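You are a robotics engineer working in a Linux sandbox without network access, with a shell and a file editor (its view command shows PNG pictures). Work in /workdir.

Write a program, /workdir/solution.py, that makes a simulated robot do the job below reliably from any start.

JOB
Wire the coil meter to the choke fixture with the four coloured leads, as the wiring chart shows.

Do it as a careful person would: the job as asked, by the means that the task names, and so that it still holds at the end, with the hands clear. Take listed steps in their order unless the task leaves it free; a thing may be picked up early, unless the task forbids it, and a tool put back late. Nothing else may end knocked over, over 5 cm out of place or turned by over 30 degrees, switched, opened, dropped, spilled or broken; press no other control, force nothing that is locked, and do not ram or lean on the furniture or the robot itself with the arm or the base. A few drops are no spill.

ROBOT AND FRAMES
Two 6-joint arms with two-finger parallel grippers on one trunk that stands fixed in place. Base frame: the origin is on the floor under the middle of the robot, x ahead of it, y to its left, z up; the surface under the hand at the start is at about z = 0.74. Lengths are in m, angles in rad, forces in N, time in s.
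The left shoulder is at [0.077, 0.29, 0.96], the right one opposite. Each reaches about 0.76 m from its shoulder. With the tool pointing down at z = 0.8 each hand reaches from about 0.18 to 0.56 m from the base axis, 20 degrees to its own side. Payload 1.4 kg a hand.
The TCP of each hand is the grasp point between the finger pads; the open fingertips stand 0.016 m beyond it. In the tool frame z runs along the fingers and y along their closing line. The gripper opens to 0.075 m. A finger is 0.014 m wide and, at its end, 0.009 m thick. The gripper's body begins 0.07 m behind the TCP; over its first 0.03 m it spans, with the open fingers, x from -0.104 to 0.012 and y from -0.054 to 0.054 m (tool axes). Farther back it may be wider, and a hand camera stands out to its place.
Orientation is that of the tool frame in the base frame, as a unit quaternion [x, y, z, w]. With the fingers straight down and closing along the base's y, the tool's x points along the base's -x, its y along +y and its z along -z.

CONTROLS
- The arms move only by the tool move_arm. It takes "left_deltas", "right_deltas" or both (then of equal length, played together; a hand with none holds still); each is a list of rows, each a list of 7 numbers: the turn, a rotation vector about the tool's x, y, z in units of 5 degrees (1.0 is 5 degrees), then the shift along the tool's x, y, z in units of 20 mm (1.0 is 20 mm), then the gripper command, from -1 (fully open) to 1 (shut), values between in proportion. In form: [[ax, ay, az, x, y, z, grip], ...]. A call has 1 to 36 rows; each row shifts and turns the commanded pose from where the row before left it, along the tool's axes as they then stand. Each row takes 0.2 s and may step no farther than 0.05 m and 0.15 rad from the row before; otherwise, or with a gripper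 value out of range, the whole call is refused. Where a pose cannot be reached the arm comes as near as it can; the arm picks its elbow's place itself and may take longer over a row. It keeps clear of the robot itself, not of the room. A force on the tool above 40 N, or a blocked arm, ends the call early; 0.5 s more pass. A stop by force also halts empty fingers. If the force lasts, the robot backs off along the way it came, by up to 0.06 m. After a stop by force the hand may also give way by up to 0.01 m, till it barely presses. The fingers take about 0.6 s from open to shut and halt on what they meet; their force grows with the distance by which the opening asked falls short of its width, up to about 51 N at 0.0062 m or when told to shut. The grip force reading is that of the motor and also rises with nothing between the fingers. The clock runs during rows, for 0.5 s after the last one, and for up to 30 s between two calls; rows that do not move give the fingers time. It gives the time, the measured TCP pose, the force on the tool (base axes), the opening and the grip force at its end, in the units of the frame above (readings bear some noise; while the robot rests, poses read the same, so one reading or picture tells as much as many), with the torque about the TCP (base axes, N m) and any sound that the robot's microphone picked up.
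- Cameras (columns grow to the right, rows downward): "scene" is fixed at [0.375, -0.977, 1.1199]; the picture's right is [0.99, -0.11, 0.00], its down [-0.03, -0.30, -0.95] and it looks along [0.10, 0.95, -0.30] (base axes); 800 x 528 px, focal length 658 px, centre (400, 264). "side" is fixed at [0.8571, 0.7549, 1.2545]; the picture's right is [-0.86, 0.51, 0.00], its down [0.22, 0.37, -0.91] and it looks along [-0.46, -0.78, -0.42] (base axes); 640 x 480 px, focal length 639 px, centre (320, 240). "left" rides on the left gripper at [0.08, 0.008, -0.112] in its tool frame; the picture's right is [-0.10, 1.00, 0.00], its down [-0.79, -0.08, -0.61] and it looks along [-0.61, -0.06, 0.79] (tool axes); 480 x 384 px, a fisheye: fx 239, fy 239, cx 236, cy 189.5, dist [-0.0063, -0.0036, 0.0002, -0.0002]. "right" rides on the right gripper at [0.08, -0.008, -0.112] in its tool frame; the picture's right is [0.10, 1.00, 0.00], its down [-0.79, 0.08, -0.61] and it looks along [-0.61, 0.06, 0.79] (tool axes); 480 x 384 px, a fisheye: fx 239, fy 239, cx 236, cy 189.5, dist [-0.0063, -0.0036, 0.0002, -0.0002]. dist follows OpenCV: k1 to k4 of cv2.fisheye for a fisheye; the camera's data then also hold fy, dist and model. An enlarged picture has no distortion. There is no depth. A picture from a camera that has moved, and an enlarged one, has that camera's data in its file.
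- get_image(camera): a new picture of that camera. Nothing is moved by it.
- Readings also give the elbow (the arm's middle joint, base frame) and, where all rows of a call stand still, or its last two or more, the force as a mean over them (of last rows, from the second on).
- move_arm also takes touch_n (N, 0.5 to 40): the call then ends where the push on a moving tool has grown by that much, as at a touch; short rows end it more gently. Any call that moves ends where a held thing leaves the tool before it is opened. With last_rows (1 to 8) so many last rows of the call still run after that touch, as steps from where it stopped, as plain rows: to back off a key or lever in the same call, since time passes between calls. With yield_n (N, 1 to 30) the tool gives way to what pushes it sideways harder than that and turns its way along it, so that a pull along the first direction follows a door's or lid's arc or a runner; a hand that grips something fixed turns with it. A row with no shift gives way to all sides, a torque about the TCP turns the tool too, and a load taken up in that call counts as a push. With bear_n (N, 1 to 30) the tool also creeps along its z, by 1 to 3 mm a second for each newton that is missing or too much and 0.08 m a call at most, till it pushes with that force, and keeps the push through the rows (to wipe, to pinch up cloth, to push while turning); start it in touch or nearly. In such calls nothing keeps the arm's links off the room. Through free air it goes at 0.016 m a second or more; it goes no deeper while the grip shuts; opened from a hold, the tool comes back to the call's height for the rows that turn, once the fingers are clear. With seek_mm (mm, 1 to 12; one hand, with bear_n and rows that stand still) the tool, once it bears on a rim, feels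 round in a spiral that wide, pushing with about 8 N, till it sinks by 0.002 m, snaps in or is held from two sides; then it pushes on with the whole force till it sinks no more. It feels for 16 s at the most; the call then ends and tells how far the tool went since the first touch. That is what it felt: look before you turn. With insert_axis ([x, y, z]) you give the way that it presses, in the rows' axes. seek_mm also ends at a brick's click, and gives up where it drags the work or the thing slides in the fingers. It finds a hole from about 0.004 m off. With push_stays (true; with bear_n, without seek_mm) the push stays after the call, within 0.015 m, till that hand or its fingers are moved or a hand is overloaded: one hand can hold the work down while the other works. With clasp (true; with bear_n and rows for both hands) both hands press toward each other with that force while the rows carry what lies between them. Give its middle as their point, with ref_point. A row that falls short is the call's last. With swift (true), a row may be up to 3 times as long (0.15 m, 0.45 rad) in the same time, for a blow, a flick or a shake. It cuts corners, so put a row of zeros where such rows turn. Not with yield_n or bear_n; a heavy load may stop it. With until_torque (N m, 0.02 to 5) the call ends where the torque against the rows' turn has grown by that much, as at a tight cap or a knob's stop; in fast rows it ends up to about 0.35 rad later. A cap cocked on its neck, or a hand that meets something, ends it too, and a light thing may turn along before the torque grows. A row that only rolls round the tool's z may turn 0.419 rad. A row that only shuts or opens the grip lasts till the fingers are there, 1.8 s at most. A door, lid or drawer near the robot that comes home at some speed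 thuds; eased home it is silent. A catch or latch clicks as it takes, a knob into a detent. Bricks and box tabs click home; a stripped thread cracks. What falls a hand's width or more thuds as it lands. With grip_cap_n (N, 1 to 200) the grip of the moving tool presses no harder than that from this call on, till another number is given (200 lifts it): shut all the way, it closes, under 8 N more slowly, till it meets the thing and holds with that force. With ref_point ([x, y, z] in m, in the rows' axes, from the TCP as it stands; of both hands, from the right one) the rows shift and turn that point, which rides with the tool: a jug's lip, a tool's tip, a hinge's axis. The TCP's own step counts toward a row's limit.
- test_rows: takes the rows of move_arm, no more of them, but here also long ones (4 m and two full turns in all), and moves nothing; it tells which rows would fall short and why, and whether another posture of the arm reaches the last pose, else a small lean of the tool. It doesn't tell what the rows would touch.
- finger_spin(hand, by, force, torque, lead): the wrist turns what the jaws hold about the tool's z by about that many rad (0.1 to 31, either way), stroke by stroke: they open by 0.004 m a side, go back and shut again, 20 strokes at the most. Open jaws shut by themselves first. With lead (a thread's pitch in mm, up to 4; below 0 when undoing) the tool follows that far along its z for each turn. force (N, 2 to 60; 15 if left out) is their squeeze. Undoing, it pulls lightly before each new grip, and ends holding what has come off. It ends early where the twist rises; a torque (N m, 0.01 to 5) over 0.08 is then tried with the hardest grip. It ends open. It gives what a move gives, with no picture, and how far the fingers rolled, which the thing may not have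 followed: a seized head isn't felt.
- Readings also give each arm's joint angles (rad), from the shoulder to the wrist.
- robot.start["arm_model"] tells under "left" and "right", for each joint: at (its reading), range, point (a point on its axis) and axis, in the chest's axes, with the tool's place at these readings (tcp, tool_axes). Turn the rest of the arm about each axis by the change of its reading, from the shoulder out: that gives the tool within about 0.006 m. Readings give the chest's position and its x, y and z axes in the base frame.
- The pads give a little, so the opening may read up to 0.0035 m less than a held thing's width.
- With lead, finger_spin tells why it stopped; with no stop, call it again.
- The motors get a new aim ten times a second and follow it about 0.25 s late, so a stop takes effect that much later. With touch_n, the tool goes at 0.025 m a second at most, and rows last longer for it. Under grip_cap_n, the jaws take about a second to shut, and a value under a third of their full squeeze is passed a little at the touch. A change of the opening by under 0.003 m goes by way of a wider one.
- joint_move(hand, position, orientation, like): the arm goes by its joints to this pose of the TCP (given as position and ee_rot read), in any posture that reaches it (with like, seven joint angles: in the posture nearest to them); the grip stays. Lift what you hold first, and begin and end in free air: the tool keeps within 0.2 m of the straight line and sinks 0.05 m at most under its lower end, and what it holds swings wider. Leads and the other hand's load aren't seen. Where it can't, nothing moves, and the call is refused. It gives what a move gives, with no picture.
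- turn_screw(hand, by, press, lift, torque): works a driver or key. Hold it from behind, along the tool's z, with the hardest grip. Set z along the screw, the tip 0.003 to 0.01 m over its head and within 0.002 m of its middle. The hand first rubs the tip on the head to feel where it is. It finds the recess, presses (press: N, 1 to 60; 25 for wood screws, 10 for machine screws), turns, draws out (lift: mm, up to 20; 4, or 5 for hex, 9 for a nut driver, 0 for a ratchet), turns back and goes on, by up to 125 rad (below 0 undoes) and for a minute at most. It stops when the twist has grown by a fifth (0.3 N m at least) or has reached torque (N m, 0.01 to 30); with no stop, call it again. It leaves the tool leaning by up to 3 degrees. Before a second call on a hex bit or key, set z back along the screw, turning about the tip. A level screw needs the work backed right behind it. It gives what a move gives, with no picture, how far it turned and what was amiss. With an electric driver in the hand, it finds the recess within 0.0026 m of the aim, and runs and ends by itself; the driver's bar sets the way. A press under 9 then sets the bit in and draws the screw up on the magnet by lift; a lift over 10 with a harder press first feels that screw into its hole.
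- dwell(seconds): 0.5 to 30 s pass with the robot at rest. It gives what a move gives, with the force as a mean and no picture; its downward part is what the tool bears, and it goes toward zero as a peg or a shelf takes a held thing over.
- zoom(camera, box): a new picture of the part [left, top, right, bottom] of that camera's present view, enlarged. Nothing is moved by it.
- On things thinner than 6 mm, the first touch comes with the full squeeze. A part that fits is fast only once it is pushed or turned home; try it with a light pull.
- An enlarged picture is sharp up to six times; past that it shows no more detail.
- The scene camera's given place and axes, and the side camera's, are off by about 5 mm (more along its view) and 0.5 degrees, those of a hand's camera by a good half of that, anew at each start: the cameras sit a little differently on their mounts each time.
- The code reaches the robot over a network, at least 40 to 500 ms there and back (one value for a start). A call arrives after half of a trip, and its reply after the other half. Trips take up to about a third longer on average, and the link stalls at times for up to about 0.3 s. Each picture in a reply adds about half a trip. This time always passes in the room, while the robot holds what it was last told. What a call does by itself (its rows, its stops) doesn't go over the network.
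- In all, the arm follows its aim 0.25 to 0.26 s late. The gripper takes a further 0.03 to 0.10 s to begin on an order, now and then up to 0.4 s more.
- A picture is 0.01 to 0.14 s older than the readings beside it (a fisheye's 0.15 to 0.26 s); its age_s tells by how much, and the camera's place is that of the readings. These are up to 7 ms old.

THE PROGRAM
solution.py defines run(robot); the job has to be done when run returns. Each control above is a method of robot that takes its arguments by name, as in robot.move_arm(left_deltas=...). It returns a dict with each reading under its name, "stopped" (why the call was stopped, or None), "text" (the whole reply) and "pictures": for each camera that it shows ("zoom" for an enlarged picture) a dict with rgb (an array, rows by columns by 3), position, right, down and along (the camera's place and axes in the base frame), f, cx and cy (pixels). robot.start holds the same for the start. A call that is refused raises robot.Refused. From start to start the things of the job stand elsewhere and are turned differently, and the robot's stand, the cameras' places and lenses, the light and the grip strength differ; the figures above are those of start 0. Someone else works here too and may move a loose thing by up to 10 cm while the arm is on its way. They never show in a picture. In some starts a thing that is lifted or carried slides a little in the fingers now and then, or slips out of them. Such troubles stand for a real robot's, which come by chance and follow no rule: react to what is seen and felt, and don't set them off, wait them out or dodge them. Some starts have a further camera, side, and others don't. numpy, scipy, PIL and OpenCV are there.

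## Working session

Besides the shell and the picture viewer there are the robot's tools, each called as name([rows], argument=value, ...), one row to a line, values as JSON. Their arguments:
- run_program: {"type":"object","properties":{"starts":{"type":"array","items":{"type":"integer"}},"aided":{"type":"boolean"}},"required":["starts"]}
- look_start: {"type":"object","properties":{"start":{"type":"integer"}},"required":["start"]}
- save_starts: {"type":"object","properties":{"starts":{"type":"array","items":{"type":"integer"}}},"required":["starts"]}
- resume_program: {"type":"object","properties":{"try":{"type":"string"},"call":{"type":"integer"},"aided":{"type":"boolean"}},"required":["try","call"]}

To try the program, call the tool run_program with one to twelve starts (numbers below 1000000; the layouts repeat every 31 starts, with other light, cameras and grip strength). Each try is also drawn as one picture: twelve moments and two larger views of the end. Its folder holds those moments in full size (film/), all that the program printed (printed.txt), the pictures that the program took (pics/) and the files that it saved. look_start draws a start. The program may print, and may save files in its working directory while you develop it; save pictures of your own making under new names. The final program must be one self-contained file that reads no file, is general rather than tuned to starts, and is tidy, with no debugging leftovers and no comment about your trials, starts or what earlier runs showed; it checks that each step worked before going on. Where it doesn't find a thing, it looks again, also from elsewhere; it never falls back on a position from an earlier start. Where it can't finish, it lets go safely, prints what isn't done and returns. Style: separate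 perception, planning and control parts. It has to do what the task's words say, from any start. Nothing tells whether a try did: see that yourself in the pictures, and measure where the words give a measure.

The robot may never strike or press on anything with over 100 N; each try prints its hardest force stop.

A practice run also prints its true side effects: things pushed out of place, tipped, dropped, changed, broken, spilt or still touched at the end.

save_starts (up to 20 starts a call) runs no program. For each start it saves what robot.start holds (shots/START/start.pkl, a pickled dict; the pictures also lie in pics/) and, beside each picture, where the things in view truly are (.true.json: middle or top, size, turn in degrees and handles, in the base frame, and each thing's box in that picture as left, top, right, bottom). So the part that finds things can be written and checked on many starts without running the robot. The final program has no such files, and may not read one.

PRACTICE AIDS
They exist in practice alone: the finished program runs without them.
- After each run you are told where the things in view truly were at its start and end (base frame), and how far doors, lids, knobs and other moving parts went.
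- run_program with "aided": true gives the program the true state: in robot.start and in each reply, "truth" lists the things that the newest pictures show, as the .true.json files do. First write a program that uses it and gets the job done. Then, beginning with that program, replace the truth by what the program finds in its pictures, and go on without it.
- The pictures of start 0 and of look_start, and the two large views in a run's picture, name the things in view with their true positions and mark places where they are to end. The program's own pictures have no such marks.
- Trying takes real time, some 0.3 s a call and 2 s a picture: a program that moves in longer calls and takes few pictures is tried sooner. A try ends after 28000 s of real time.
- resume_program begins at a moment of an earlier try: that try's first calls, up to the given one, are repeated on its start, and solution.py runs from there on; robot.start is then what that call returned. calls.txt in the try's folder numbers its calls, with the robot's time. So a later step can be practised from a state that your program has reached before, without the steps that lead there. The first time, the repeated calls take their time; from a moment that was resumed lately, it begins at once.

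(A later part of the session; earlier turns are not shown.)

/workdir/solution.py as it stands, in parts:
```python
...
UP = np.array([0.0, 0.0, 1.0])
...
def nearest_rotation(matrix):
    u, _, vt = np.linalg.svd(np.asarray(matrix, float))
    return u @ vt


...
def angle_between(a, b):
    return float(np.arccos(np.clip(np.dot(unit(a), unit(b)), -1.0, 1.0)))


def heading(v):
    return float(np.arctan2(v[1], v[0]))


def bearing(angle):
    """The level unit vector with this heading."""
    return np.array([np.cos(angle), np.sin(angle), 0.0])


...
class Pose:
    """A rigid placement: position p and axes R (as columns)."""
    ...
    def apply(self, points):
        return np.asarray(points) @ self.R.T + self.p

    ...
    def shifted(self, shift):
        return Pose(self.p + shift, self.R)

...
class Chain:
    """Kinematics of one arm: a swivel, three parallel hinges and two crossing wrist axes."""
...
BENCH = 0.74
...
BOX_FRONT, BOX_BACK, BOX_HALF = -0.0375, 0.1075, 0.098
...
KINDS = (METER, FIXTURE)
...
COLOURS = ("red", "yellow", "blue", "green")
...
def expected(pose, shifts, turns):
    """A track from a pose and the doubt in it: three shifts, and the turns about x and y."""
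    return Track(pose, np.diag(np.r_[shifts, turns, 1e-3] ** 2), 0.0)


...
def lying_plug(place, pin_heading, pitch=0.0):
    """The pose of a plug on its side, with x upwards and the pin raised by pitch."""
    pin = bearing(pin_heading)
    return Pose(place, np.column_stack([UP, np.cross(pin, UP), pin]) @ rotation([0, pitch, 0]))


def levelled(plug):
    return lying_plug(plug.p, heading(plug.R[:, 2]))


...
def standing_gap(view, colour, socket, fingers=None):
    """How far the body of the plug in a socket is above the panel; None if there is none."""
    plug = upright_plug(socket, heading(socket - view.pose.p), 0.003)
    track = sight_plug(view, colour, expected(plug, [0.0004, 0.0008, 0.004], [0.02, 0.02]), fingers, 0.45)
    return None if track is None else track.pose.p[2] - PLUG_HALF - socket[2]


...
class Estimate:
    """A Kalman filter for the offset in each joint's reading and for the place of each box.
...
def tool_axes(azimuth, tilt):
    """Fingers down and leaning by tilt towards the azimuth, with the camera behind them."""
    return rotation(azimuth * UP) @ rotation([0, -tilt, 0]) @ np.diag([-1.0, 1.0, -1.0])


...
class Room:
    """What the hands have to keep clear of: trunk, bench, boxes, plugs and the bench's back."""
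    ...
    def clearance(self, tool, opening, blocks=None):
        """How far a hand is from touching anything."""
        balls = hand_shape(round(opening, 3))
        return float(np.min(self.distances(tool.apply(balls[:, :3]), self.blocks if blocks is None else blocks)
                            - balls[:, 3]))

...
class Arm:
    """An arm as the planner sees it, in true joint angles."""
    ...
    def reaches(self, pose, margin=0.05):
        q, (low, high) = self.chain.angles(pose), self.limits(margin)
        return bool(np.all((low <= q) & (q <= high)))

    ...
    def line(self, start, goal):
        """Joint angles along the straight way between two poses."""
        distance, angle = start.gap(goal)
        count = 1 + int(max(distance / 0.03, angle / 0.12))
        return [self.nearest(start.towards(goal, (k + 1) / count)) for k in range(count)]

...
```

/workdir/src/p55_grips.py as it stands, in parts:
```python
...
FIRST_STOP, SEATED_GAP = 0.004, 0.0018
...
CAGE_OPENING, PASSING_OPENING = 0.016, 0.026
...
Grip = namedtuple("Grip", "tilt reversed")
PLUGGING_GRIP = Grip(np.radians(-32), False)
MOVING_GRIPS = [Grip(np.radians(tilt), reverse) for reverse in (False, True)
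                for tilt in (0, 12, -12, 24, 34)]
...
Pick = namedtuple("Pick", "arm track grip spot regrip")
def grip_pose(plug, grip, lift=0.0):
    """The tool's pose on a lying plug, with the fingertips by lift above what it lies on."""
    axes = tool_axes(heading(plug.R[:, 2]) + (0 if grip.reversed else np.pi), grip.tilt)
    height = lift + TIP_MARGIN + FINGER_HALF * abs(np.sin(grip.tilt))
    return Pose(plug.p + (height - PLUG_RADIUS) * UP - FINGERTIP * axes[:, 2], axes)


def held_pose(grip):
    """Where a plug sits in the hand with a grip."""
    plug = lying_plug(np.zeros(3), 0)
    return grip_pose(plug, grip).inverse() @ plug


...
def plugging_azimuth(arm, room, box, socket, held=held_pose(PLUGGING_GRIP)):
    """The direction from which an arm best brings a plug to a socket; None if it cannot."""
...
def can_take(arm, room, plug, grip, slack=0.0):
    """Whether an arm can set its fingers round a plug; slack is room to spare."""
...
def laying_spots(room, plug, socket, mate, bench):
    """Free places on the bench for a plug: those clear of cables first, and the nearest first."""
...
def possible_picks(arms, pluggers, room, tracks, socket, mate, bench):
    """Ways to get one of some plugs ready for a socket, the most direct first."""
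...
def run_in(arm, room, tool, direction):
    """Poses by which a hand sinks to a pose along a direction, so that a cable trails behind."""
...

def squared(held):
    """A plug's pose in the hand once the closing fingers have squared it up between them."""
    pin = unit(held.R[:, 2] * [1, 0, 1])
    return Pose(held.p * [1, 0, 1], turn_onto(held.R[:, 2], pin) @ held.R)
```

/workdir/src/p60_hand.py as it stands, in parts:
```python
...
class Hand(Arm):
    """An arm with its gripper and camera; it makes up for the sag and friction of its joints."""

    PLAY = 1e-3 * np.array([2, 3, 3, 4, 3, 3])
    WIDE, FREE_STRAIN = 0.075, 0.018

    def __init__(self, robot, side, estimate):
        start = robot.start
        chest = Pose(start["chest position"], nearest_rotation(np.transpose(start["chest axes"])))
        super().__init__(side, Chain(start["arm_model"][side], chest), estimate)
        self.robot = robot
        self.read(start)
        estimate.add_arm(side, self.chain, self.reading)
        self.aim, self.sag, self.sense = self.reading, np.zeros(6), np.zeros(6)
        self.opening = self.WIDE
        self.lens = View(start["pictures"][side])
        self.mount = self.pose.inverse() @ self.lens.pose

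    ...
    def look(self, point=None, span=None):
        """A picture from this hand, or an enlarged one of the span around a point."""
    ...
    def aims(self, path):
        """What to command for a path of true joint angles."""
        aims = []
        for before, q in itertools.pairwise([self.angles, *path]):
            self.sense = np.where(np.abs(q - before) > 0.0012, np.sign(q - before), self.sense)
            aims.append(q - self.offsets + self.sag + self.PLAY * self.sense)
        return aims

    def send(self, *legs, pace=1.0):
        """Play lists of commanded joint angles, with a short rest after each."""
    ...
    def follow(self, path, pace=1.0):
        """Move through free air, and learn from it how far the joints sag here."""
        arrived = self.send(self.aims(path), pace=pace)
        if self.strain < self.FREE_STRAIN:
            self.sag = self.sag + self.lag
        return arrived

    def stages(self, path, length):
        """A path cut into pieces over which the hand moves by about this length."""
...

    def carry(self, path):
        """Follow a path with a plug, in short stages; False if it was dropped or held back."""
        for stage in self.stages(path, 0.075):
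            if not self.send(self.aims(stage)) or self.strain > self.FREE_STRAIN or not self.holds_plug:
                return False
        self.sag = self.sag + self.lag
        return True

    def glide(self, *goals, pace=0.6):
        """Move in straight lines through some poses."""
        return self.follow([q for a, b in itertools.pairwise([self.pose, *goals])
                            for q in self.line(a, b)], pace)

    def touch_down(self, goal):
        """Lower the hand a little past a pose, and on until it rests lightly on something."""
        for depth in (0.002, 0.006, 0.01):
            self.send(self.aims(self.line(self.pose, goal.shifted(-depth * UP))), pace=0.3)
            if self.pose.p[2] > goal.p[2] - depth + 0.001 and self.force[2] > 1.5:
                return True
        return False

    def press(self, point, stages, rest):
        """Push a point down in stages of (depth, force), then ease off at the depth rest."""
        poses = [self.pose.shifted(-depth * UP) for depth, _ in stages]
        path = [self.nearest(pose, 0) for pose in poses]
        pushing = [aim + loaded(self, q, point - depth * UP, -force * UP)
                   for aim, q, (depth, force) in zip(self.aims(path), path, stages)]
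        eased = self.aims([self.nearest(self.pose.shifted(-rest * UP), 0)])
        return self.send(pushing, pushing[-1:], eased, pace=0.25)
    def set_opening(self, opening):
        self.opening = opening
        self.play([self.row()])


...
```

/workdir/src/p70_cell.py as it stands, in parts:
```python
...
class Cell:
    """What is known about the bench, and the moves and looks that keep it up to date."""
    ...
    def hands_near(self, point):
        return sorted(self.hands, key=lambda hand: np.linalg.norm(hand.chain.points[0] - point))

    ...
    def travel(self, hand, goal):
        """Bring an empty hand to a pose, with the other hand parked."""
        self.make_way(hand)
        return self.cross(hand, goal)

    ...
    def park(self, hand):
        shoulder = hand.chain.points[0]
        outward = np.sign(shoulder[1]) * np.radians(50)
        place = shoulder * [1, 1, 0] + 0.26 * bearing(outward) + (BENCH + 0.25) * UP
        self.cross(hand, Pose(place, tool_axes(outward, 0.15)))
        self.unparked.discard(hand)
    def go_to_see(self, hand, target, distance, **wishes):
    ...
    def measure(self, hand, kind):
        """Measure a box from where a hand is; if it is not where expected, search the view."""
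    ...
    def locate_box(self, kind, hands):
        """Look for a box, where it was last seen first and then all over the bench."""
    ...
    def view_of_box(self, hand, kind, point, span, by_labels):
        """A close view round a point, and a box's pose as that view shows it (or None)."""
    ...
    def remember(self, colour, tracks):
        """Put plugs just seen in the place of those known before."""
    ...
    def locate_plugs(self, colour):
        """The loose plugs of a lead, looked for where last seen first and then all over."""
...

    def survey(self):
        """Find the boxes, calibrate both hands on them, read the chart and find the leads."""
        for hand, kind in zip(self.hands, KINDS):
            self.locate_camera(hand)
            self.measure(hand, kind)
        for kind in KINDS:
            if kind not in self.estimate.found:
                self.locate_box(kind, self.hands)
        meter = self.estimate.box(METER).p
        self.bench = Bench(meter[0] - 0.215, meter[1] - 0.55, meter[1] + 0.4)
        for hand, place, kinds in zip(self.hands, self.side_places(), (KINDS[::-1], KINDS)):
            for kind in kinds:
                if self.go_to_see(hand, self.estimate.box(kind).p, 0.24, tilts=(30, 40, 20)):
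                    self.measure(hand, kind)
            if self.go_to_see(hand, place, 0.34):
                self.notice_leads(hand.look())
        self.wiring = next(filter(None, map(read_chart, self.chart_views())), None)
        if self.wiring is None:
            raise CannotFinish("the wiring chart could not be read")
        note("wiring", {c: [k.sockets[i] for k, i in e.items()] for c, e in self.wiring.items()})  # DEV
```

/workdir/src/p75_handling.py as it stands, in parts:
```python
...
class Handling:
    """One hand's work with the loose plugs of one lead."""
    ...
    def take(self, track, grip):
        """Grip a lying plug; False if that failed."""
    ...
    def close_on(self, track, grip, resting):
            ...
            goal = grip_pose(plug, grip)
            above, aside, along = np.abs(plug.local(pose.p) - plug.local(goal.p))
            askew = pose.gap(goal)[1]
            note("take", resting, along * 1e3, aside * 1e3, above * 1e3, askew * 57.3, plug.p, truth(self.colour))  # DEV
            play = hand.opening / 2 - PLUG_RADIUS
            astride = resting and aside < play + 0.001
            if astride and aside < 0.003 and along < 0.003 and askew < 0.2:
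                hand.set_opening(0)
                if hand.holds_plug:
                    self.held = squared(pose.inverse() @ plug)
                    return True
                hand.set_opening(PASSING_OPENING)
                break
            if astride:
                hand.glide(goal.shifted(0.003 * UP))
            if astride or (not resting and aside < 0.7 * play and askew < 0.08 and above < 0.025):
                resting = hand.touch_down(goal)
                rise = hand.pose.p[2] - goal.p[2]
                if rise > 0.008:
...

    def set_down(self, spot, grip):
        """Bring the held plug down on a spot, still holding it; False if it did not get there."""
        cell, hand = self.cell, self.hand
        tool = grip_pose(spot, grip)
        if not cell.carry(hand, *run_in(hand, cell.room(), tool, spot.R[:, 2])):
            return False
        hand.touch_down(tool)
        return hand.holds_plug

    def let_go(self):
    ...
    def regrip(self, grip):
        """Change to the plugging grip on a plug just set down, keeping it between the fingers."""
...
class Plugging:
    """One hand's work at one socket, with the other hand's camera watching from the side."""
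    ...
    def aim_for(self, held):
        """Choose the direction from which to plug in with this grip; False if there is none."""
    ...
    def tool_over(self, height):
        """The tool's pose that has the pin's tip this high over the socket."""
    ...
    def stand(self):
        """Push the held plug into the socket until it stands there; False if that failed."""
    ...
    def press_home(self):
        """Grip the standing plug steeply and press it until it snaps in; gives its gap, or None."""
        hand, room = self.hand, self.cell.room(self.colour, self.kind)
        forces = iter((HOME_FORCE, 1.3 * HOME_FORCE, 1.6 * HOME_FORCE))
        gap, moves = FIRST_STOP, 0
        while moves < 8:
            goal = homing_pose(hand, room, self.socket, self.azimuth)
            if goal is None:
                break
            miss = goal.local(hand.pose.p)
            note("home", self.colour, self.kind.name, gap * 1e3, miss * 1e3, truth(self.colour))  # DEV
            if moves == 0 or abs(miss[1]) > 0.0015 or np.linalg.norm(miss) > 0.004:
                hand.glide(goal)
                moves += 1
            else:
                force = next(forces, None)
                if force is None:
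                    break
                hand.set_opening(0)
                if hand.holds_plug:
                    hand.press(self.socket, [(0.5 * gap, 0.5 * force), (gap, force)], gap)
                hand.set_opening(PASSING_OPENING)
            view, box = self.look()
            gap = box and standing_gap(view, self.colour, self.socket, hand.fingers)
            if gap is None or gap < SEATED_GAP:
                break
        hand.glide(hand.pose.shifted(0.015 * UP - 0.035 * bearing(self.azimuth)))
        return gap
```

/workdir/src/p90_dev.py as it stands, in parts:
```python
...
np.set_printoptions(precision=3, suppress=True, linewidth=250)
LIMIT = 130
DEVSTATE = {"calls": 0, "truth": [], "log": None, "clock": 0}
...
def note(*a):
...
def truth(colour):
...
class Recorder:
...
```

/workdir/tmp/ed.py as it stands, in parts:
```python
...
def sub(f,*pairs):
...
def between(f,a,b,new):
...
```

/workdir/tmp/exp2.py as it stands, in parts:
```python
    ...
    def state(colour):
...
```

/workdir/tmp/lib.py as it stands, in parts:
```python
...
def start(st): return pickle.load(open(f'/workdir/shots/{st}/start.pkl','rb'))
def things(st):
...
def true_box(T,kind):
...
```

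View /workdir/tmp/a.png

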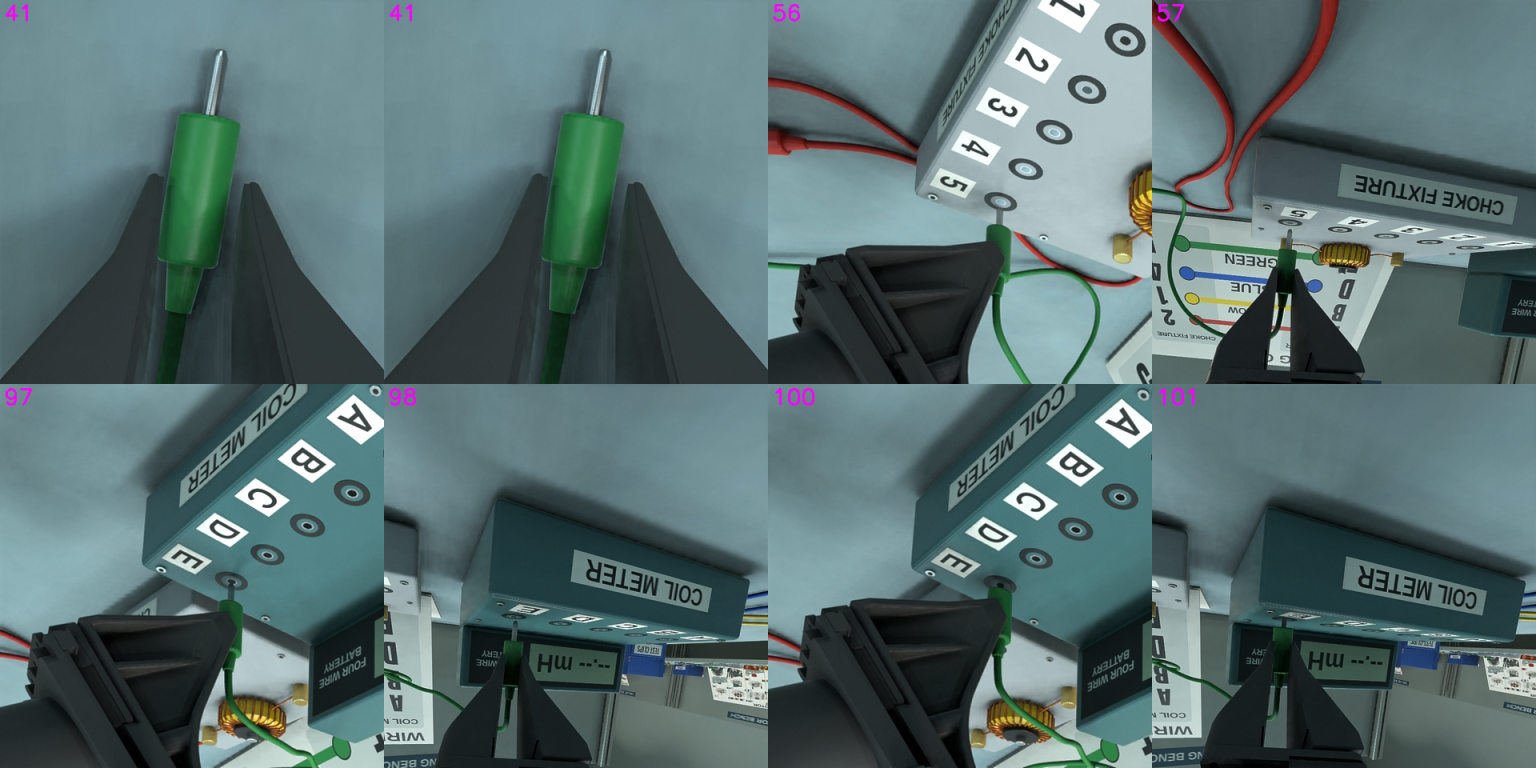

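```bash
cd /workdir/src; cat > ../tmp/e.py <<'E'
import sys; sys.path.insert(0,'/workdir/tmp')
from ed import *
between('p60_hand.py','    def carry(self, path)','    def glide(','''    def carry(self, path):
        """Follow a path with a plug in short stages; if its lead holds it back, go back again."""
        done, self.snagged = [self.angles], False
        for stage in self.stages(path, 0.075):
            arrived = self.send(self.aims(stage))
            if not self.holds_plug:
                return False
            done += stage
            if not arrived or self.strain > self.FREE_STRAIN:
                self.snagged = arrived
                note("SNAG", self.strain * 1e3, self.pose.p)  # DEV
                self.send(self.aims(done[-2::-1]), pace=0.7)
                return False
        self.sag = self.sag + self.lag
        return True

    def tug(self, path):
        """Pull a lead along a path until it comes free, or until it takes too much force."""
        taut = False
        for stage in self.stages(path, 0.04):
            if not self.send(self.aims(stage), pace=0.5) or not self.holds_plug:
                break
            note("TUG", self.strain * 1e3, self.pose.p)  # DEV
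            if self.strain > self.MOST_STRAIN or (taut and self.strain < 0.6 * self.FREE_STRAIN):
                break
            taut |= self.strain > self.FREE_STRAIN

''')
sub('p60_hand.py',("    WIDE, FREE_STRAIN = 0.075, 0.018\n","    WIDE, FREE_STRAIN, MOST_STRAIN = 0.075, 0.015, 0.09\n"),
("        self.opening = self.WIDE\n","        self.opening, self.snagged = self.WIDE, False\n"))
sub('p55_grips.py',('def squared(','''def drawing_pose(arm, room, box, mate):
    """A pose up and out from a box's outer front corner, towards which a lead is drawn from under it."""
    side = np.sign(arm.chain.points[0, 1])
    corner = box.apply([BOX_FRONT, side * BOX_HALF, BENCH - box.p[2]])
    for length, rise, turn, tilt, askew in itertools.product(
            (0.47, 0.4, 0.33), np.radians([45, 38, 30]), np.radians([115, 100, 130]),
            np.radians([15, 25, 35]), np.radians([0, 20, 40, 60])):
        place = corner + length * (np.cos(rise) * bearing(side * turn) + np.sin(rise) * UP)
        pose = Pose(place, tool_axes(side * (turn + askew - np.pi), tilt))
        if (arm.reaches(pose) and room.clearance(pose, 0.013) > 0.04
                and (mate is None or np.linalg.norm(place - mate) < 0.45)):
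            return pose
    return None


def squared('''),
("MOVING_GRIPS = ","DRAWING_GRIPS = [Grip(np.radians(tilt), False) for tilt in (24, 12, 34, 0, -12)]\nMOVING_GRIPS = "))
sub('p75_handling.py',('''    def set_down(self, spot, grip):
        """Bring the held plug down on a spot, still holding it; False if it did not get there."""
        cell, hand = self.cell, self.hand
        tool = grip_pose(spot, grip)
        if not cell.carry(hand, *run_in(hand, cell.room(), tool, spot.R[:, 2])):
            return False
''','''    def set_down(self, spot, grip):
        """Bring the held plug down on a spot, still holding it; False if it did not get there."""
        cell, hand = self.cell, self.hand
        tool = grip_pose(spot, grip)
        if not hand.holds_plug or not cell.carry(hand, *run_in(hand, cell.room(), tool, spot.R[:, 2])):
            return False
'''),('''        if hand.holds_plug:
            self.cell.remember(self.colour, [expected(levelled(hand.pose @ self.held), [0.01] * 3, [1, 1])])
''','''        self.cell.remember(self.colour, [expected(lying_plug([*hand.pose.p[:2], BENCH], np.pi), [0.01] * 3, [1, 1])])
'''))
sub('p70_cell.py',('''    def survey(self):''','''    def inspect(self, kind):
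        """Look at the plugs on a box, from several sides if need be, and note how each sits."""
        unseen = [colour for colour in COLOURS if (colour, kind) in self.standing]
        for swing, hand in itertools.product((0, 0.45, -0.45), self.hands_near(self.estimate.box(kind).p)):
            middle = self.estimate.box(kind).p + 0.012 * UP
            if unseen and self.go_to_see(hand, middle, 0.3, tilts=(42, 35, 50), swing=swing):
                view, box = self.view_of_box(hand, kind, middle, 0.23, True)
                if box is None:
                    self.measure(hand, kind)
                for colour in list(unseen) if box else ():
                    gap = standing_gap(view, colour, self.socket(colour, kind, box))
                    note("CHECK", colour, kind.name, gap and gap * 1e3, truth(colour))  # DEV
                    if gap is not None:
                        self.standing[colour, kind] = gap
                        unseen.remove(colour)
        for colour in unseen:
            del self.standing[colour, kind]

    def survey(self):'''))
E
python ../tmp/e.py
cat > p80_job.py <<'E'


# ======================================================================
# Control: the job
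# ======================================================================

class Job:
    """The steps of the job."""

    def __init__(self, cell):
        self.cell = cell
        self.failed = []
        self.middle = np.mean([cell.estimate.box(kind).p[1] for kind in KINDS])
        self.homes = {colour: np.mean([track.pose.p[1] for track in cell.lying[colour]] or [self.middle])
                      for colour in COLOURS}

    def boxes_for(self, colour):
        """The boxes, the one nearer to where a lead first lay first."""
        return sorted(KINDS, key=lambda kind: abs(self.cell.estimate.box(kind).p[1] - self.homes[colour]))

    def ends(self):
        """The ends to plug in, those of the outer leads first."""
        colours = sorted(COLOURS, key=lambda colour: -abs(self.homes[colour] - self.middle))
        return [(colour, kind) for colour in colours for kind in self.boxes_for(colour)]

    def undone(self):
        return [end for end in self.ends() if self.cell.standing.get(end, 1) > SEATED_GAP]

    def untried(self, picks):
        """The first of some picks that has not failed before; or None."""
        return next((pick for pick in picks if not any(
            (pick.arm, pick.grip) == (old.arm, old.grip)
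            and np.linalg.norm(pick.track.pose.p - old.track.pose.p) < 0.012 for old in self.failed)), None)

    def choose(self, colour, kind):
        """Look for a lead's loose plugs, and choose how to get one to its socket on a box."""
        cell, tracks = self.cell, self.cell.locate_plugs(colour)
        room, box, socket = cell.room(colour), cell.estimate.box(kind), cell.socket(colour, kind)
        pluggers = [hand for hand in cell.hands if plugging_azimuth(hand, room, box, socket) is not None]
        return self.untried(possible_picks(cell.hands, pluggers, room, tracks, socket,
                                           cell.mate(colour, kind), cell.bench))

    def draw_out(self, colour, kind):
        """Free a lead that is caught under a box, by its plug nearer to the middle."""
        cell, culprit = self.cell, self.boxes_for(colour)[0]
        hand = cell.hands[0 if self.homes[colour] > self.middle else 1]
        tracks = sorted(cell.locate_plugs(colour), key=lambda track: abs(track.pose.p[1] - self.middle))
        room, mate = cell.room(colour), cell.mate(colour, kind)
        goal = drawing_pose(hand, room, cell.estimate.box(culprit), mate)
        pick = self.untried(Pick(hand, track, grip, None, False) for track in tracks for grip in DRAWING_GRIPS
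                            if can_take(hand, room, levelled(track.pose), grip, 0.002))
        note("DRAW", colour, goal and goal.p, pick and (pick.track.pose.p, pick.grip))  # DEV
        if goal is None or pick is None:
            return
        handling = Handling(cell, hand, colour)
        if not handling.take(pick.track, pick.grip):
            self.failed.append(pick)
            return
        lifted = hand.pose.shifted(0.04 * UP)
        hand.tug(hand.line(hand.pose, lifted) + hand.line(lifted, goal))
        spots = laying_spots(room, lying_plug(hand.pose.p * [1, 1, 0] + BENCH * UP, np.pi),
                             cell.socket(colour, kind), mate, cell.bench)
        spot = next((spot for spot in spots if all(can_take(hand, room, spot, grip, 0.015)
                                                   for grip in (pick.grip, PLUGGING_GRIP))), pick.track.pose)
        if hand.holds_plug:
            tool = grip_pose(levelled(spot), pick.grip)
            hand.follow(hand.line(hand.pose, tool.shifted(0.03 * UP)), 0.6)
            hand.touch_down(tool)
        handling.let_go()
        cell.locate_box(culprit, [hand])

    def plug_in(self, handling, kind):
        """Plug in a plug held with the plugging grip, or else put it back."""
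        cell, hand, colour = self.cell, handling.hand, handling.colour
        plugging, origin = Plugging(cell, hand, colour, kind), levelled(hand.pose @ handling.held)
        if not (plugging.aim_for(handling.held) and cell.carry(hand, plugging.tool_over(0.035))):
            handling.let_go()
        elif plugging.stand():
            hand.set_opening(PASSING_OPENING)
            plugging.press_home()
        else:
            hand.glide(hand.pose.shifted(0.03 * UP))
            handling.set_down(origin, PLUGGING_GRIP)
            handling.let_go()
            cell.locate_box(kind, [hand])

    def connect(self, colour, kind):
        """Bring a loose end of a lead into its socket on a box."""
        cell = self.cell
        for _ in range(8):
            pick = None if (colour, kind) in cell.standing else self.choose(colour, kind)
            if pick is None:
                note("NOPICK", colour, kind.name, truth(colour)) if (colour, kind) not in cell.standing else 0  # DEV
                return
            note("PICK", colour, kind.name, pick.arm.side, pick.track.pose.p, pick.grip, pick.regrip, pick.spot and (pick.spot.p, heading(pick.spot.R[:, 2]) * 57.3), truth(colour))  # DEV
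            hand, handling = pick.arm, Handling(cell, pick.arm, colour)
            hand.snagged = False
            if not handling.take(pick.track, pick.grip):
                self.failed.append(pick)
            elif pick.spot is not None and not (handling.set_down(pick.spot, pick.grip) and pick.regrip):
                handling.let_go()
            elif pick.spot is None or handling.regrip(pick.grip):
                self.plug_in(handling, kind)
            if hand.snagged:
                self.draw_out(colour, kind)

    def press_again(self, colour, kind):
        """Go back to a plug that stands in its socket but is not home."""
        cell = self.cell
        for hand in cell.hands_near(cell.socket(colour, kind)):
            plugging = Plugging(cell, hand, colour, kind)
            if plugging.aim_for(held_pose(PLUGGING_GRIP)):
                hand.opening = PASSING_OPENING
                cell.travel(hand, plugging.tool_over(0.01).shifted(-0.03 * bearing(plugging.azimuth)))
                if plugging.look(by_labels=True)[1] is not None:
                    return plugging.press_home()

    def work(self):
        """Plug everything in and inspect it, and go over what is amiss again."""
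        for _ in range(4):
            for end in self.undone():
                if end in self.cell.standing:
                    self.press_again(*end)
                else:
                    self.connect(*end)
            for kind in KINDS:
                self.cell.inspect(kind)
            if not self.undone():
                return


def run(robot):
    robot = Recorder(robot)  # DEV
    cell, job = Cell(robot), None
    try:
        cell.survey()
        job = Job(cell)
        job.work()
    except (CannotFinish, robot.Refused) as trouble:
        print("Stopped early:", trouble)
    for hand in cell.hands:
        if hand.opening == 0:
            hand.set_opening(PASSING_OPENING)
        if hand in cell.unparked:
            cell.park(hand)
    if job is None:
        print("Not done: no lead is plugged in.")
    for colour, kind in job.undone() if job else ():
        print(f"Not done: the {colour} lead is not home in socket "
              f"{kind.sockets[cell.wiring[colour][kind]]} of the {kind.name}.")
    print("cpu", int(time.process_time()))  # DEV
E
python - <<'E'
import sys; sys.path.insert(0,'/workdir/tmp')
from ed import *
sub('p75_handling.py',('''        hand.glide(hand.pose.shifted(0.015 * UP - 0.035 * bearing(self.azimuth)))
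        return gap
''','''        hand.glide(hand.pose.shifted(0.015 * UP - 0.035 * bearing(self.azimuth)))
        note("DONE", self.colour, self.kind.name, gap and gap * 1e3, truth(self.colour))  # DEV
        self.cell.standing[self.colour, self.kind] = FIRST_STOP if gap is None else gap
'''),('until it snaps in; gives its gap, or None.','until it snaps in.'))
E
sed -i 's/^LIMIT = 130/LIMIT = 620/' p90_dev.py; cd ../tmp; cat > t27.py <<'E'
from lib import *
for st in (1,3,14,15,18,20,4,5,9,24,29):
    d=start(st); T=things(st); chest=Pose(d['chest position'],nearest_rotation(np.array(d['chest axes']).T)); E=Estimate(); E.state[[3,9]]=-0.08
    arms=[Arm(s,Chain(d['arm_model'][s],chest),E) for s in ('left','right')]
    boxes={k:true_box(T,k) for k in KINDS}; room=Room(boxes)
    out=[]
    for a,k in zip(arms,KINDS):
        g=drawing_pose(a,room,boxes[k],None); out.append(g and (g.p,round(np.degrees(heading(g.R[:,2]))),round(np.degrees(angle_between(g.R[:,2],-UP)))))
    print(st,out)
E
python t27.py; python build.py; python -m pyflakes ../solution.py 2>&1 | head
```

```text
1 [(array([0.274, 0.464, 1.072]), -5, 25), (array([ 0.19 , -0.588,  1.029]), 5, 35)]
3 [(array([0.324, 0.514, 1.072]), -5, 25), (array([ 0.309, -0.513,  1.072]), 5, 25)]
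14 [(array([0.275, 0.514, 1.072]), -5, 35), (array([ 0.32 , -0.504,  1.072]), 5, 25)]
15 [(array([0.274, 0.514, 1.072]), -5, 35), (array([ 0.269, -0.512,  1.072]), 5, 35)]
18 [(array([0.274, 0.464, 1.072]), -5, 25), (array([ 0.222, -0.578,  1.029]), 5, 25)]
20 [(array([0.275, 0.464, 1.072]), -5, 25), (array([ 0.164, -0.627,  0.975]), 25, 15)]
4 [(array([0.324, 0.464, 1.072]), -5, 25), (array([ 0.264, -0.532,  1.072]), 5, 35)]
5 [(array([0.324, 0.514, 1.072]), -5, 25), (array([ 0.257, -0.5  ,  1.072]), 5, 35)]
9 [(array([0.275, 0.414, 1.072]), -5, 25), (array([ 0.106, -0.573,  1.029]), -10, 35)]
24 [(array([0.252, 0.568, 1.072]), 10, 25), (array([ 0.315, -0.408,  1.072]), 5, 25)]
29 [(array([0.324, 0.514, 1.072]), -5, 25), (array([ 0.323, -0.513,  1.072]), 5, 25)]
2139 lines
python3.13: No module named pyflakes
```

```bash
cd /workdir; ls; ls src tmp runs | head -150; wc -l src/*.py solution.py
```

```text
pics
runs
shots
solution.py
src
start0
tmp
runs:
003_start0
004_start0
004_start2
004_start21
005_start10
005_start2
005_start27
006_start2
007_start2
008_start2
009_start2
010_start2
011_start2
012_start1
012_start2
013_start1
013_start10
013_start18
013_start2
014_start14
014_start18
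014_start24
014_start3
015_start14
015_start20
015_start24
015_start29
015_start4
015_start9
016_start0
016_start10
016_start21
016_start6

src:
p00_head.py
p05_chain.py
p10_view.py
p20_panels.py
p30_plugs.py
p40_chart.py
p45_estimate.py
p50_room.py
p55_grips.py
p60_hand.py
p70_cell.py
p75_handling.py
p80_job.py
p90_dev.py

tmp:
__pycache__
a.png
b.png
base.py
build.py
cam.py
e.py
ed.py
exp1.py
exp2.py
exp9.py
f11.png
f23.png
kin.py
lg.sh
lib.py
mont.py
off.pkl
show.py
src_v1
t1.py
t10.py
t11.py
t12.py
t13.py
t14.py
t15.py
t16.py
t17.py
t18.py
t2.py
t20.py
t21.py
t22.py
t23.py
t24.py
t25.npy
t25.py
t26.py
t27.py
t3.py
t4.py
t5.py
t6.py
t7.py
t8.py
t9.py
    95 src/p00_head.py
    63 src/p05_chain.py
   150 src/p10_view.py
   231 src/p20_panels.py
   267 src/p30_plugs.py
    83 src/p40_chart.py
    64 src/p45_estimate.py
   171 src/p50_room.py
   162 src/p55_grips.py
   194 src/p60_hand.py
   245 src/p70_cell.py
   210 src/p75_handling.py
   151 src/p80_job.py
    53 src/p90_dev.py
  2139 solution.py
  4278 total
```

```bash
cd /workdir/src; cat p00_head.py p05_chain.py p10_view.py
```

```text
"""Wire the coil meter to the choke fixture with four leads, as the wiring chart shows."""
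import copy
import functools
import itertools
from collections import namedtuple

import cv2
import numpy as np
from scipy.spatial.transform import Rotation

cv2.setNumThreads(1)

# ======================================================================
# Geometry
# ======================================================================

UP = np.array([0.0, 0.0, 1.0])


def unit(v):
    return v / (np.linalg.norm(v, axis=-1, keepdims=True) + 1e-12)


def rotation(vector):
    """Rotation matrix of a rotation vector."""
    return cv2.Rodrigues(np.asarray(vector, float))[0]


def rotation_vector(matrix):
    return Rotation.from_matrix(matrix).as_rotvec()


def nearest_rotation(matrix):
    u, _, vt = np.linalg.svd(np.asarray(matrix, float))
    return u @ vt


def turn_onto(a, b):
    """The smallest rotation that takes the direction a to the direction b."""
    axis = np.cross(a, b)
    return rotation(unit(axis) * np.arctan2(np.linalg.norm(axis), np.dot(a, b)))


def angle_between(a, b):
    return float(np.arccos(np.clip(np.dot(unit(a), unit(b)), -1.0, 1.0)))


def heading(v):
    return float(np.arctan2(v[1], v[0]))


def bearing(angle):
    """The level unit vector with this heading."""
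    return np.array([np.cos(angle), np.sin(angle), 0.0])


def wrap(angle):
    return (angle + np.pi) % (2 * np.pi) - np.pi


class Pose:
    """A rigid placement: position p and axes R (as columns)."""

    def __init__(self, p, R=None):
        self.p = np.array(p, float)
        self.R = np.eye(3) if R is None else np.array(R, float)

    def __matmul__(self, other):
        return Pose(self.apply(other.p), self.R @ other.R)

    def apply(self, points):
        return np.asarray(points) @ self.R.T + self.p

    def local(self, points):
        return (np.asarray(points) - self.p) @ self.R

    def inverse(self):
        return Pose(-self.p @ self.R, self.R.T)

    def shifted(self, shift):
        return Pose(self.p + shift, self.R)

    def turned(self, turn, about):
        return Pose(about + turn @ (self.p - about), turn @ self.R)

    def towards(self, other, share):
        turn = rotation(share * rotation_vector(other.R @ self.R.T))
        return Pose(self.p + share * (other.p - self.p), turn @ self.R)

    def gap(self, other):
        """Distance and angle to another pose."""
        return (float(np.linalg.norm(other.p - self.p)),
                float(np.linalg.norm(rotation_vector(other.R @ self.R.T))))




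# ======================================================================
# Geometry: the arm's joints
# ======================================================================

class Chain:
    """Kinematics of one arm: a swivel, three parallel hinges and two crossing wrist axes."""

    SQUARE = np.array([0, 0, np.pi / 2, 0, np.pi / 2, 0])

    def __init__(self, model, chest):
        used = [i for i, (low, high) in enumerate(model["range"]) if high > low]
        self.limits = np.array(model["range"], float)[used]
        self.zero = np.array(model["at"], float)[used]
        self.points = chest.apply(np.array(model["point"], float)[used])
        self.axes = unit(np.array(model["axis"], float)[used]) @ chest.R.T
        self.tool = chest @ Pose(model["tcp"], nearest_rotation(np.array(model["tool_axes"]).T))
        self.tool, self.points, self.axes = self.links(self.SQUARE)
        self.zero = self.SQUARE
        self.points[:, 1] = self.points[0, 1]
        self.axes = np.round(self.axes)
        self.crossing = np.array([self.points[4, 0], self.points[0, 1], self.points[5, 2]])

    def links(self, q):
        """The tool's pose, and a point on each joint's axis with that axis."""
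        moved, points, axes = Pose(np.zeros(3)), [], []
        for point, axis, angle in zip(self.points, self.axes, q - self.zero):
            points.append(moved.apply(point))
            axes.append(moved.R @ axis)
            moved = moved.turned(rotation(axes[-1] * angle), points[-1])
        return moved @ self.tool, np.array(points), np.array(axes)

    def pose(self, q):
        return self.links(q)[0]

    def jacobian(self, q, point):
        """How a point on the tool shifts, and how the tool turns, with each joint."""
        _, points, axes = self.links(q)
        return np.vstack([np.cross(axes, point - points).T, axes.T])

    def angles(self, pose):
        """Joint angles for a pose, elbow up; out of reach the elbow comes out straight."""
        def planar(v):
            return complex(v[2], v[0])

        swivel, shoulder, elbow, wrist = self.points[:4]
        turn = pose.R @ self.tool.R.T
        crossing = pose.p + turn @ (self.crossing - self.tool.p)
        q1 = heading(crossing - swivel) * self.axes[0, 2]
        undo = rotation(-q1 * self.axes[0])
        hinge, sideways, roll = self.axes[3:]
        pointing, across = undo @ turn @ roll, (undo @ turn).T @ hinge
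        q5 = np.arcsin(np.clip(pointing @ np.cross(sideways, roll), -1, 1))
        q6 = np.arctan2(np.cross(across, hinge) @ roll, across @ hinge)
        pitch = np.angle(planar(pointing) / planar(roll))
        reach = (planar(undo @ (crossing - swivel) + swivel - shoulder)
                 - np.exp(1j * pitch) * planar(self.crossing - wrist))
        upper, fore = planar(elbow - shoulder), planar(wrist - elbow)
        cosine = (abs(reach) ** 2 - abs(upper) ** 2 - abs(fore) ** 2) / (2 * abs(upper * fore))
        q3 = np.arccos(np.clip(cosine, -1, 1)) - np.angle(fore / upper)
        q2 = np.angle(reach / (upper + np.exp(1j * q3) * fore))
        return self.zero + [q1, q2, q3, wrap(pitch - q2 - q3), q5, q6]
# ======================================================================
# Perception: pictures
# ======================================================================

class View:
    """A picture with its camera model; the camera's axes are right, down, along."""

    def __init__(self, data):
        axes = np.transpose([data["right"], data["down"], data["along"]])
        self.pose = Pose(data["position"], nearest_rotation(axes))
        self.f = float(data["f"])
        self.focal = np.array([self.f, data.get("fy", self.f)], float)
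        self.centre = np.array([data["cx"], data["cy"]], float) - 0.5
        self.fisheye = np.array(data["dist"], float) if data.get("model") == "fisheye" else None
        self.rgb = np.asarray(data["rgb"], np.float32)
        self.green = np.ascontiguousarray(self.rgb[..., 1])
        self.size = np.array(self.rgb.shape[1::-1])

    def placed(self, pose):
        view = copy.copy(self)
        view.pose = pose
        return view

    def _stretch(self, angle):
        k, a = self.fisheye, angle * angle
        return 1 + a * (k[0] + a * (k[1] + a * (k[2] + a * k[3])))

    def project(self, points):
        q = self.pose.local(points)
        if self.fisheye is None:
            plane = q[..., :2] / np.maximum(q[..., 2:], 1e-4)
        else:
            radius = np.linalg.norm(q[..., :2], axis=-1, keepdims=True) + 1e-12
            angle = np.minimum(np.arctan2(radius, q[..., 2:]), 1.8)
            plane = q[..., :2] / radius * angle * self._stretch(angle)
        return plane * self.focal + self.centre

    def rays(self, pixels):
        plane = (np.asarray(pixels, float) - self.centre) / self.focal
        if self.fisheye is None:
            q = np.concatenate([plane, np.ones_like(plane[..., :1])], -1)
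        else:
            radius = np.linalg.norm(plane, axis=-1, keepdims=True) + 1e-12
            angle = radius
            for _ in range(4):
                angle = radius / self._stretch(angle)
            q = np.concatenate([plane / radius * np.sin(angle), np.cos(angle)], -1)
        return unit(q) @ self.pose.R.T

    def on_level(self, pixels, height):
        rays = self.rays(pixels)
        return self.pose.p + rays * (height - self.pose.p[2]) / np.minimum(rays[..., 2:], -0.02)

    def shows(self, pixels, margin=2):
        return np.all((pixels >= margin) & (pixels <= self.size - 1 - margin), axis=-1)

    def scale_at(self, point):
        """Pixels per metre at a point."""
        q = self.pose.local(point)
        return self.f / (np.linalg.norm(q) if self.fisheye is not None else max(q[2], 1e-3))


def sample(image, pixels):
    """Values of an image at a two-dimensional array of pixel positions."""
    pixels = np.asarray(pixels, np.float32)
    return cv2.remap(image, pixels[..., 0], pixels[..., 1], cv2.INTER_LINEAR,
                     borderMode=cv2.BORDER_REPLICATE)


class Plan:
    """A view redrawn as a map of one level: columns run along x, rows along y."""

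    def __init__(self, view, height, cell):
        grid = np.stack(np.meshgrid(*[np.linspace(0, n - 1, 25) for n in view.size]), axis=-1)
        reach = 1.25 * (view.pose.p[2] - height)
        seen = np.clip(view.on_level(grid, height), view.pose.p - reach, view.pose.p + reach)
        xs, ys = (np.arange(seen[..., k].min(), seen[..., k].max() + cell, cell) for k in (0, 1))
        self.cell = cell
        self.points = np.stack([*np.meshgrid(xs, ys), np.full((len(ys), len(xs)), height)], -1)
        self.pixels = view.project(self.points)
        self.valid = view.shows(self.pixels)

    def of(self, image):
        return sample(image, self.pixels)


def peaks(score, apart, least):
    """Cells of the local maxima of a score, best first."""
    size = 2 * int(apart) + 1
    cells = np.argwhere((score >= cv2.dilate(score, np.ones((size, size)))) & (score > least))
    return sorted(map(tuple, cells), key=lambda cell: -score[cell])


def edge_normals(view, points, tangents, rising):
    """Where modelled edges lie in a view, and their normals there towards the rising side."""
    pixels = view.project(points)
    normals = unit(view.project(points + 1e-4 * tangents) - pixels)[:, ::-1] * [1, -1]
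    side = np.sum((view.project(points + 1e-4 * rising) - pixels) * normals, axis=1)
    return pixels, normals * np.where(side < 0, -1, 1)[:, None]


def find_edges(image, pixels, normals, reach):
    """The clearest rise in value along each normal: its offset and its height."""
    offsets = np.arange(-reach - 2, reach + 2.01, 0.5)
    profile = sample(image, pixels[:, None] + offsets[None, :, None] * normals[:, None])
    rise = cv2.GaussianBlur(profile[:, 2:] - profile[:, :-2], (7, 1), 1.3)
    offsets = offsets[1:-1]
    favour = np.exp(-0.5 * (offsets / (reach + 1.0)) ** 2)
    best = np.argmax((rise * favour)[:, 2:-2], axis=1) + 2
    rows = np.arange(len(best))
    for _ in range(2):
        best = np.clip(best + np.argmax([rise[rows, best + k] for k in (-1, 0, 1)], axis=0) - 1,
                       1, len(offsets) - 2)
    before, peak, after = (rise[rows, best + k] for k in (-1, 0, 1))
    fine = np.clip(0.5 * (after - before) / np.maximum(2 * peak - before - after, 1e-6), -1, 1)
    is_peak = (peak >= before) & (peak >= after)
    return offsets[best] + 0.5 * fine, np.where(is_peak, np.maximum(peak, 0), 0)


Fit = namedtuple("Fit", "pose met doubt")


def fit_outline(view, image, outline, guess, spread, reaches, least_rise):
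    """Move a modelled thing until its outline lies on the picture's edges.

    outline(pose) gives points, their tangents, the directions in which the image's value
    rises, and weights. spread is the doubt in the guess: three shifts and
    three turns along the thing's own axes. The result tells which points met an edge, and
    the covariance that is left.
    """
    pose, stiffness = guess, 1 / np.asarray(spread) ** 2
    for reach in reaches:
        points, tangents, rising, weights = outline(pose)
        pixels, normals = edge_normals(view, points, tangents, rising)
        offsets, rise = find_edges(image, pixels, normals, reach)
        trust = weights * view.shows(pixels) * np.clip(rise / least_rise - 0.5, 0, 1)

        moves = [np.tile(axis, (len(points), 1)) for axis in pose.R.T]
        moves += [np.cross(axis, points - pose.p) for axis in pose.R.T]
        slopes = np.stack([np.sum((view.project(points + 1e-5 * m) - pixels) * normals, axis=1)
                           for m in moves], axis=1) / 1e-5
        drift = np.r_[(pose.p - guess.p) @ pose.R, rotation_vector(pose.R @ guess.R.T) @ pose.R]
        left = offsets
        for tolerance in reach * np.array([1.0, 0.6, 0.4, 0.3]) + 0.15:
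            w = trust / (1 + (left / tolerance) ** 2) ** 2 / max(tolerance, 0.7) ** 2
            doubt = np.linalg.inv((slopes.T * w) @ slopes + np.diag(stiffness))
            step = doubt @ (slopes.T @ (w * offsets) - stiffness * drift)
            left = offsets - slopes @ step
        pose = pose @ Pose(step[:3], rotation(step[3:]))
    return Fit(pose, (trust > 0.3 * weights) & (weights > 0) & (np.abs(left) < 1.2), doubt)
```

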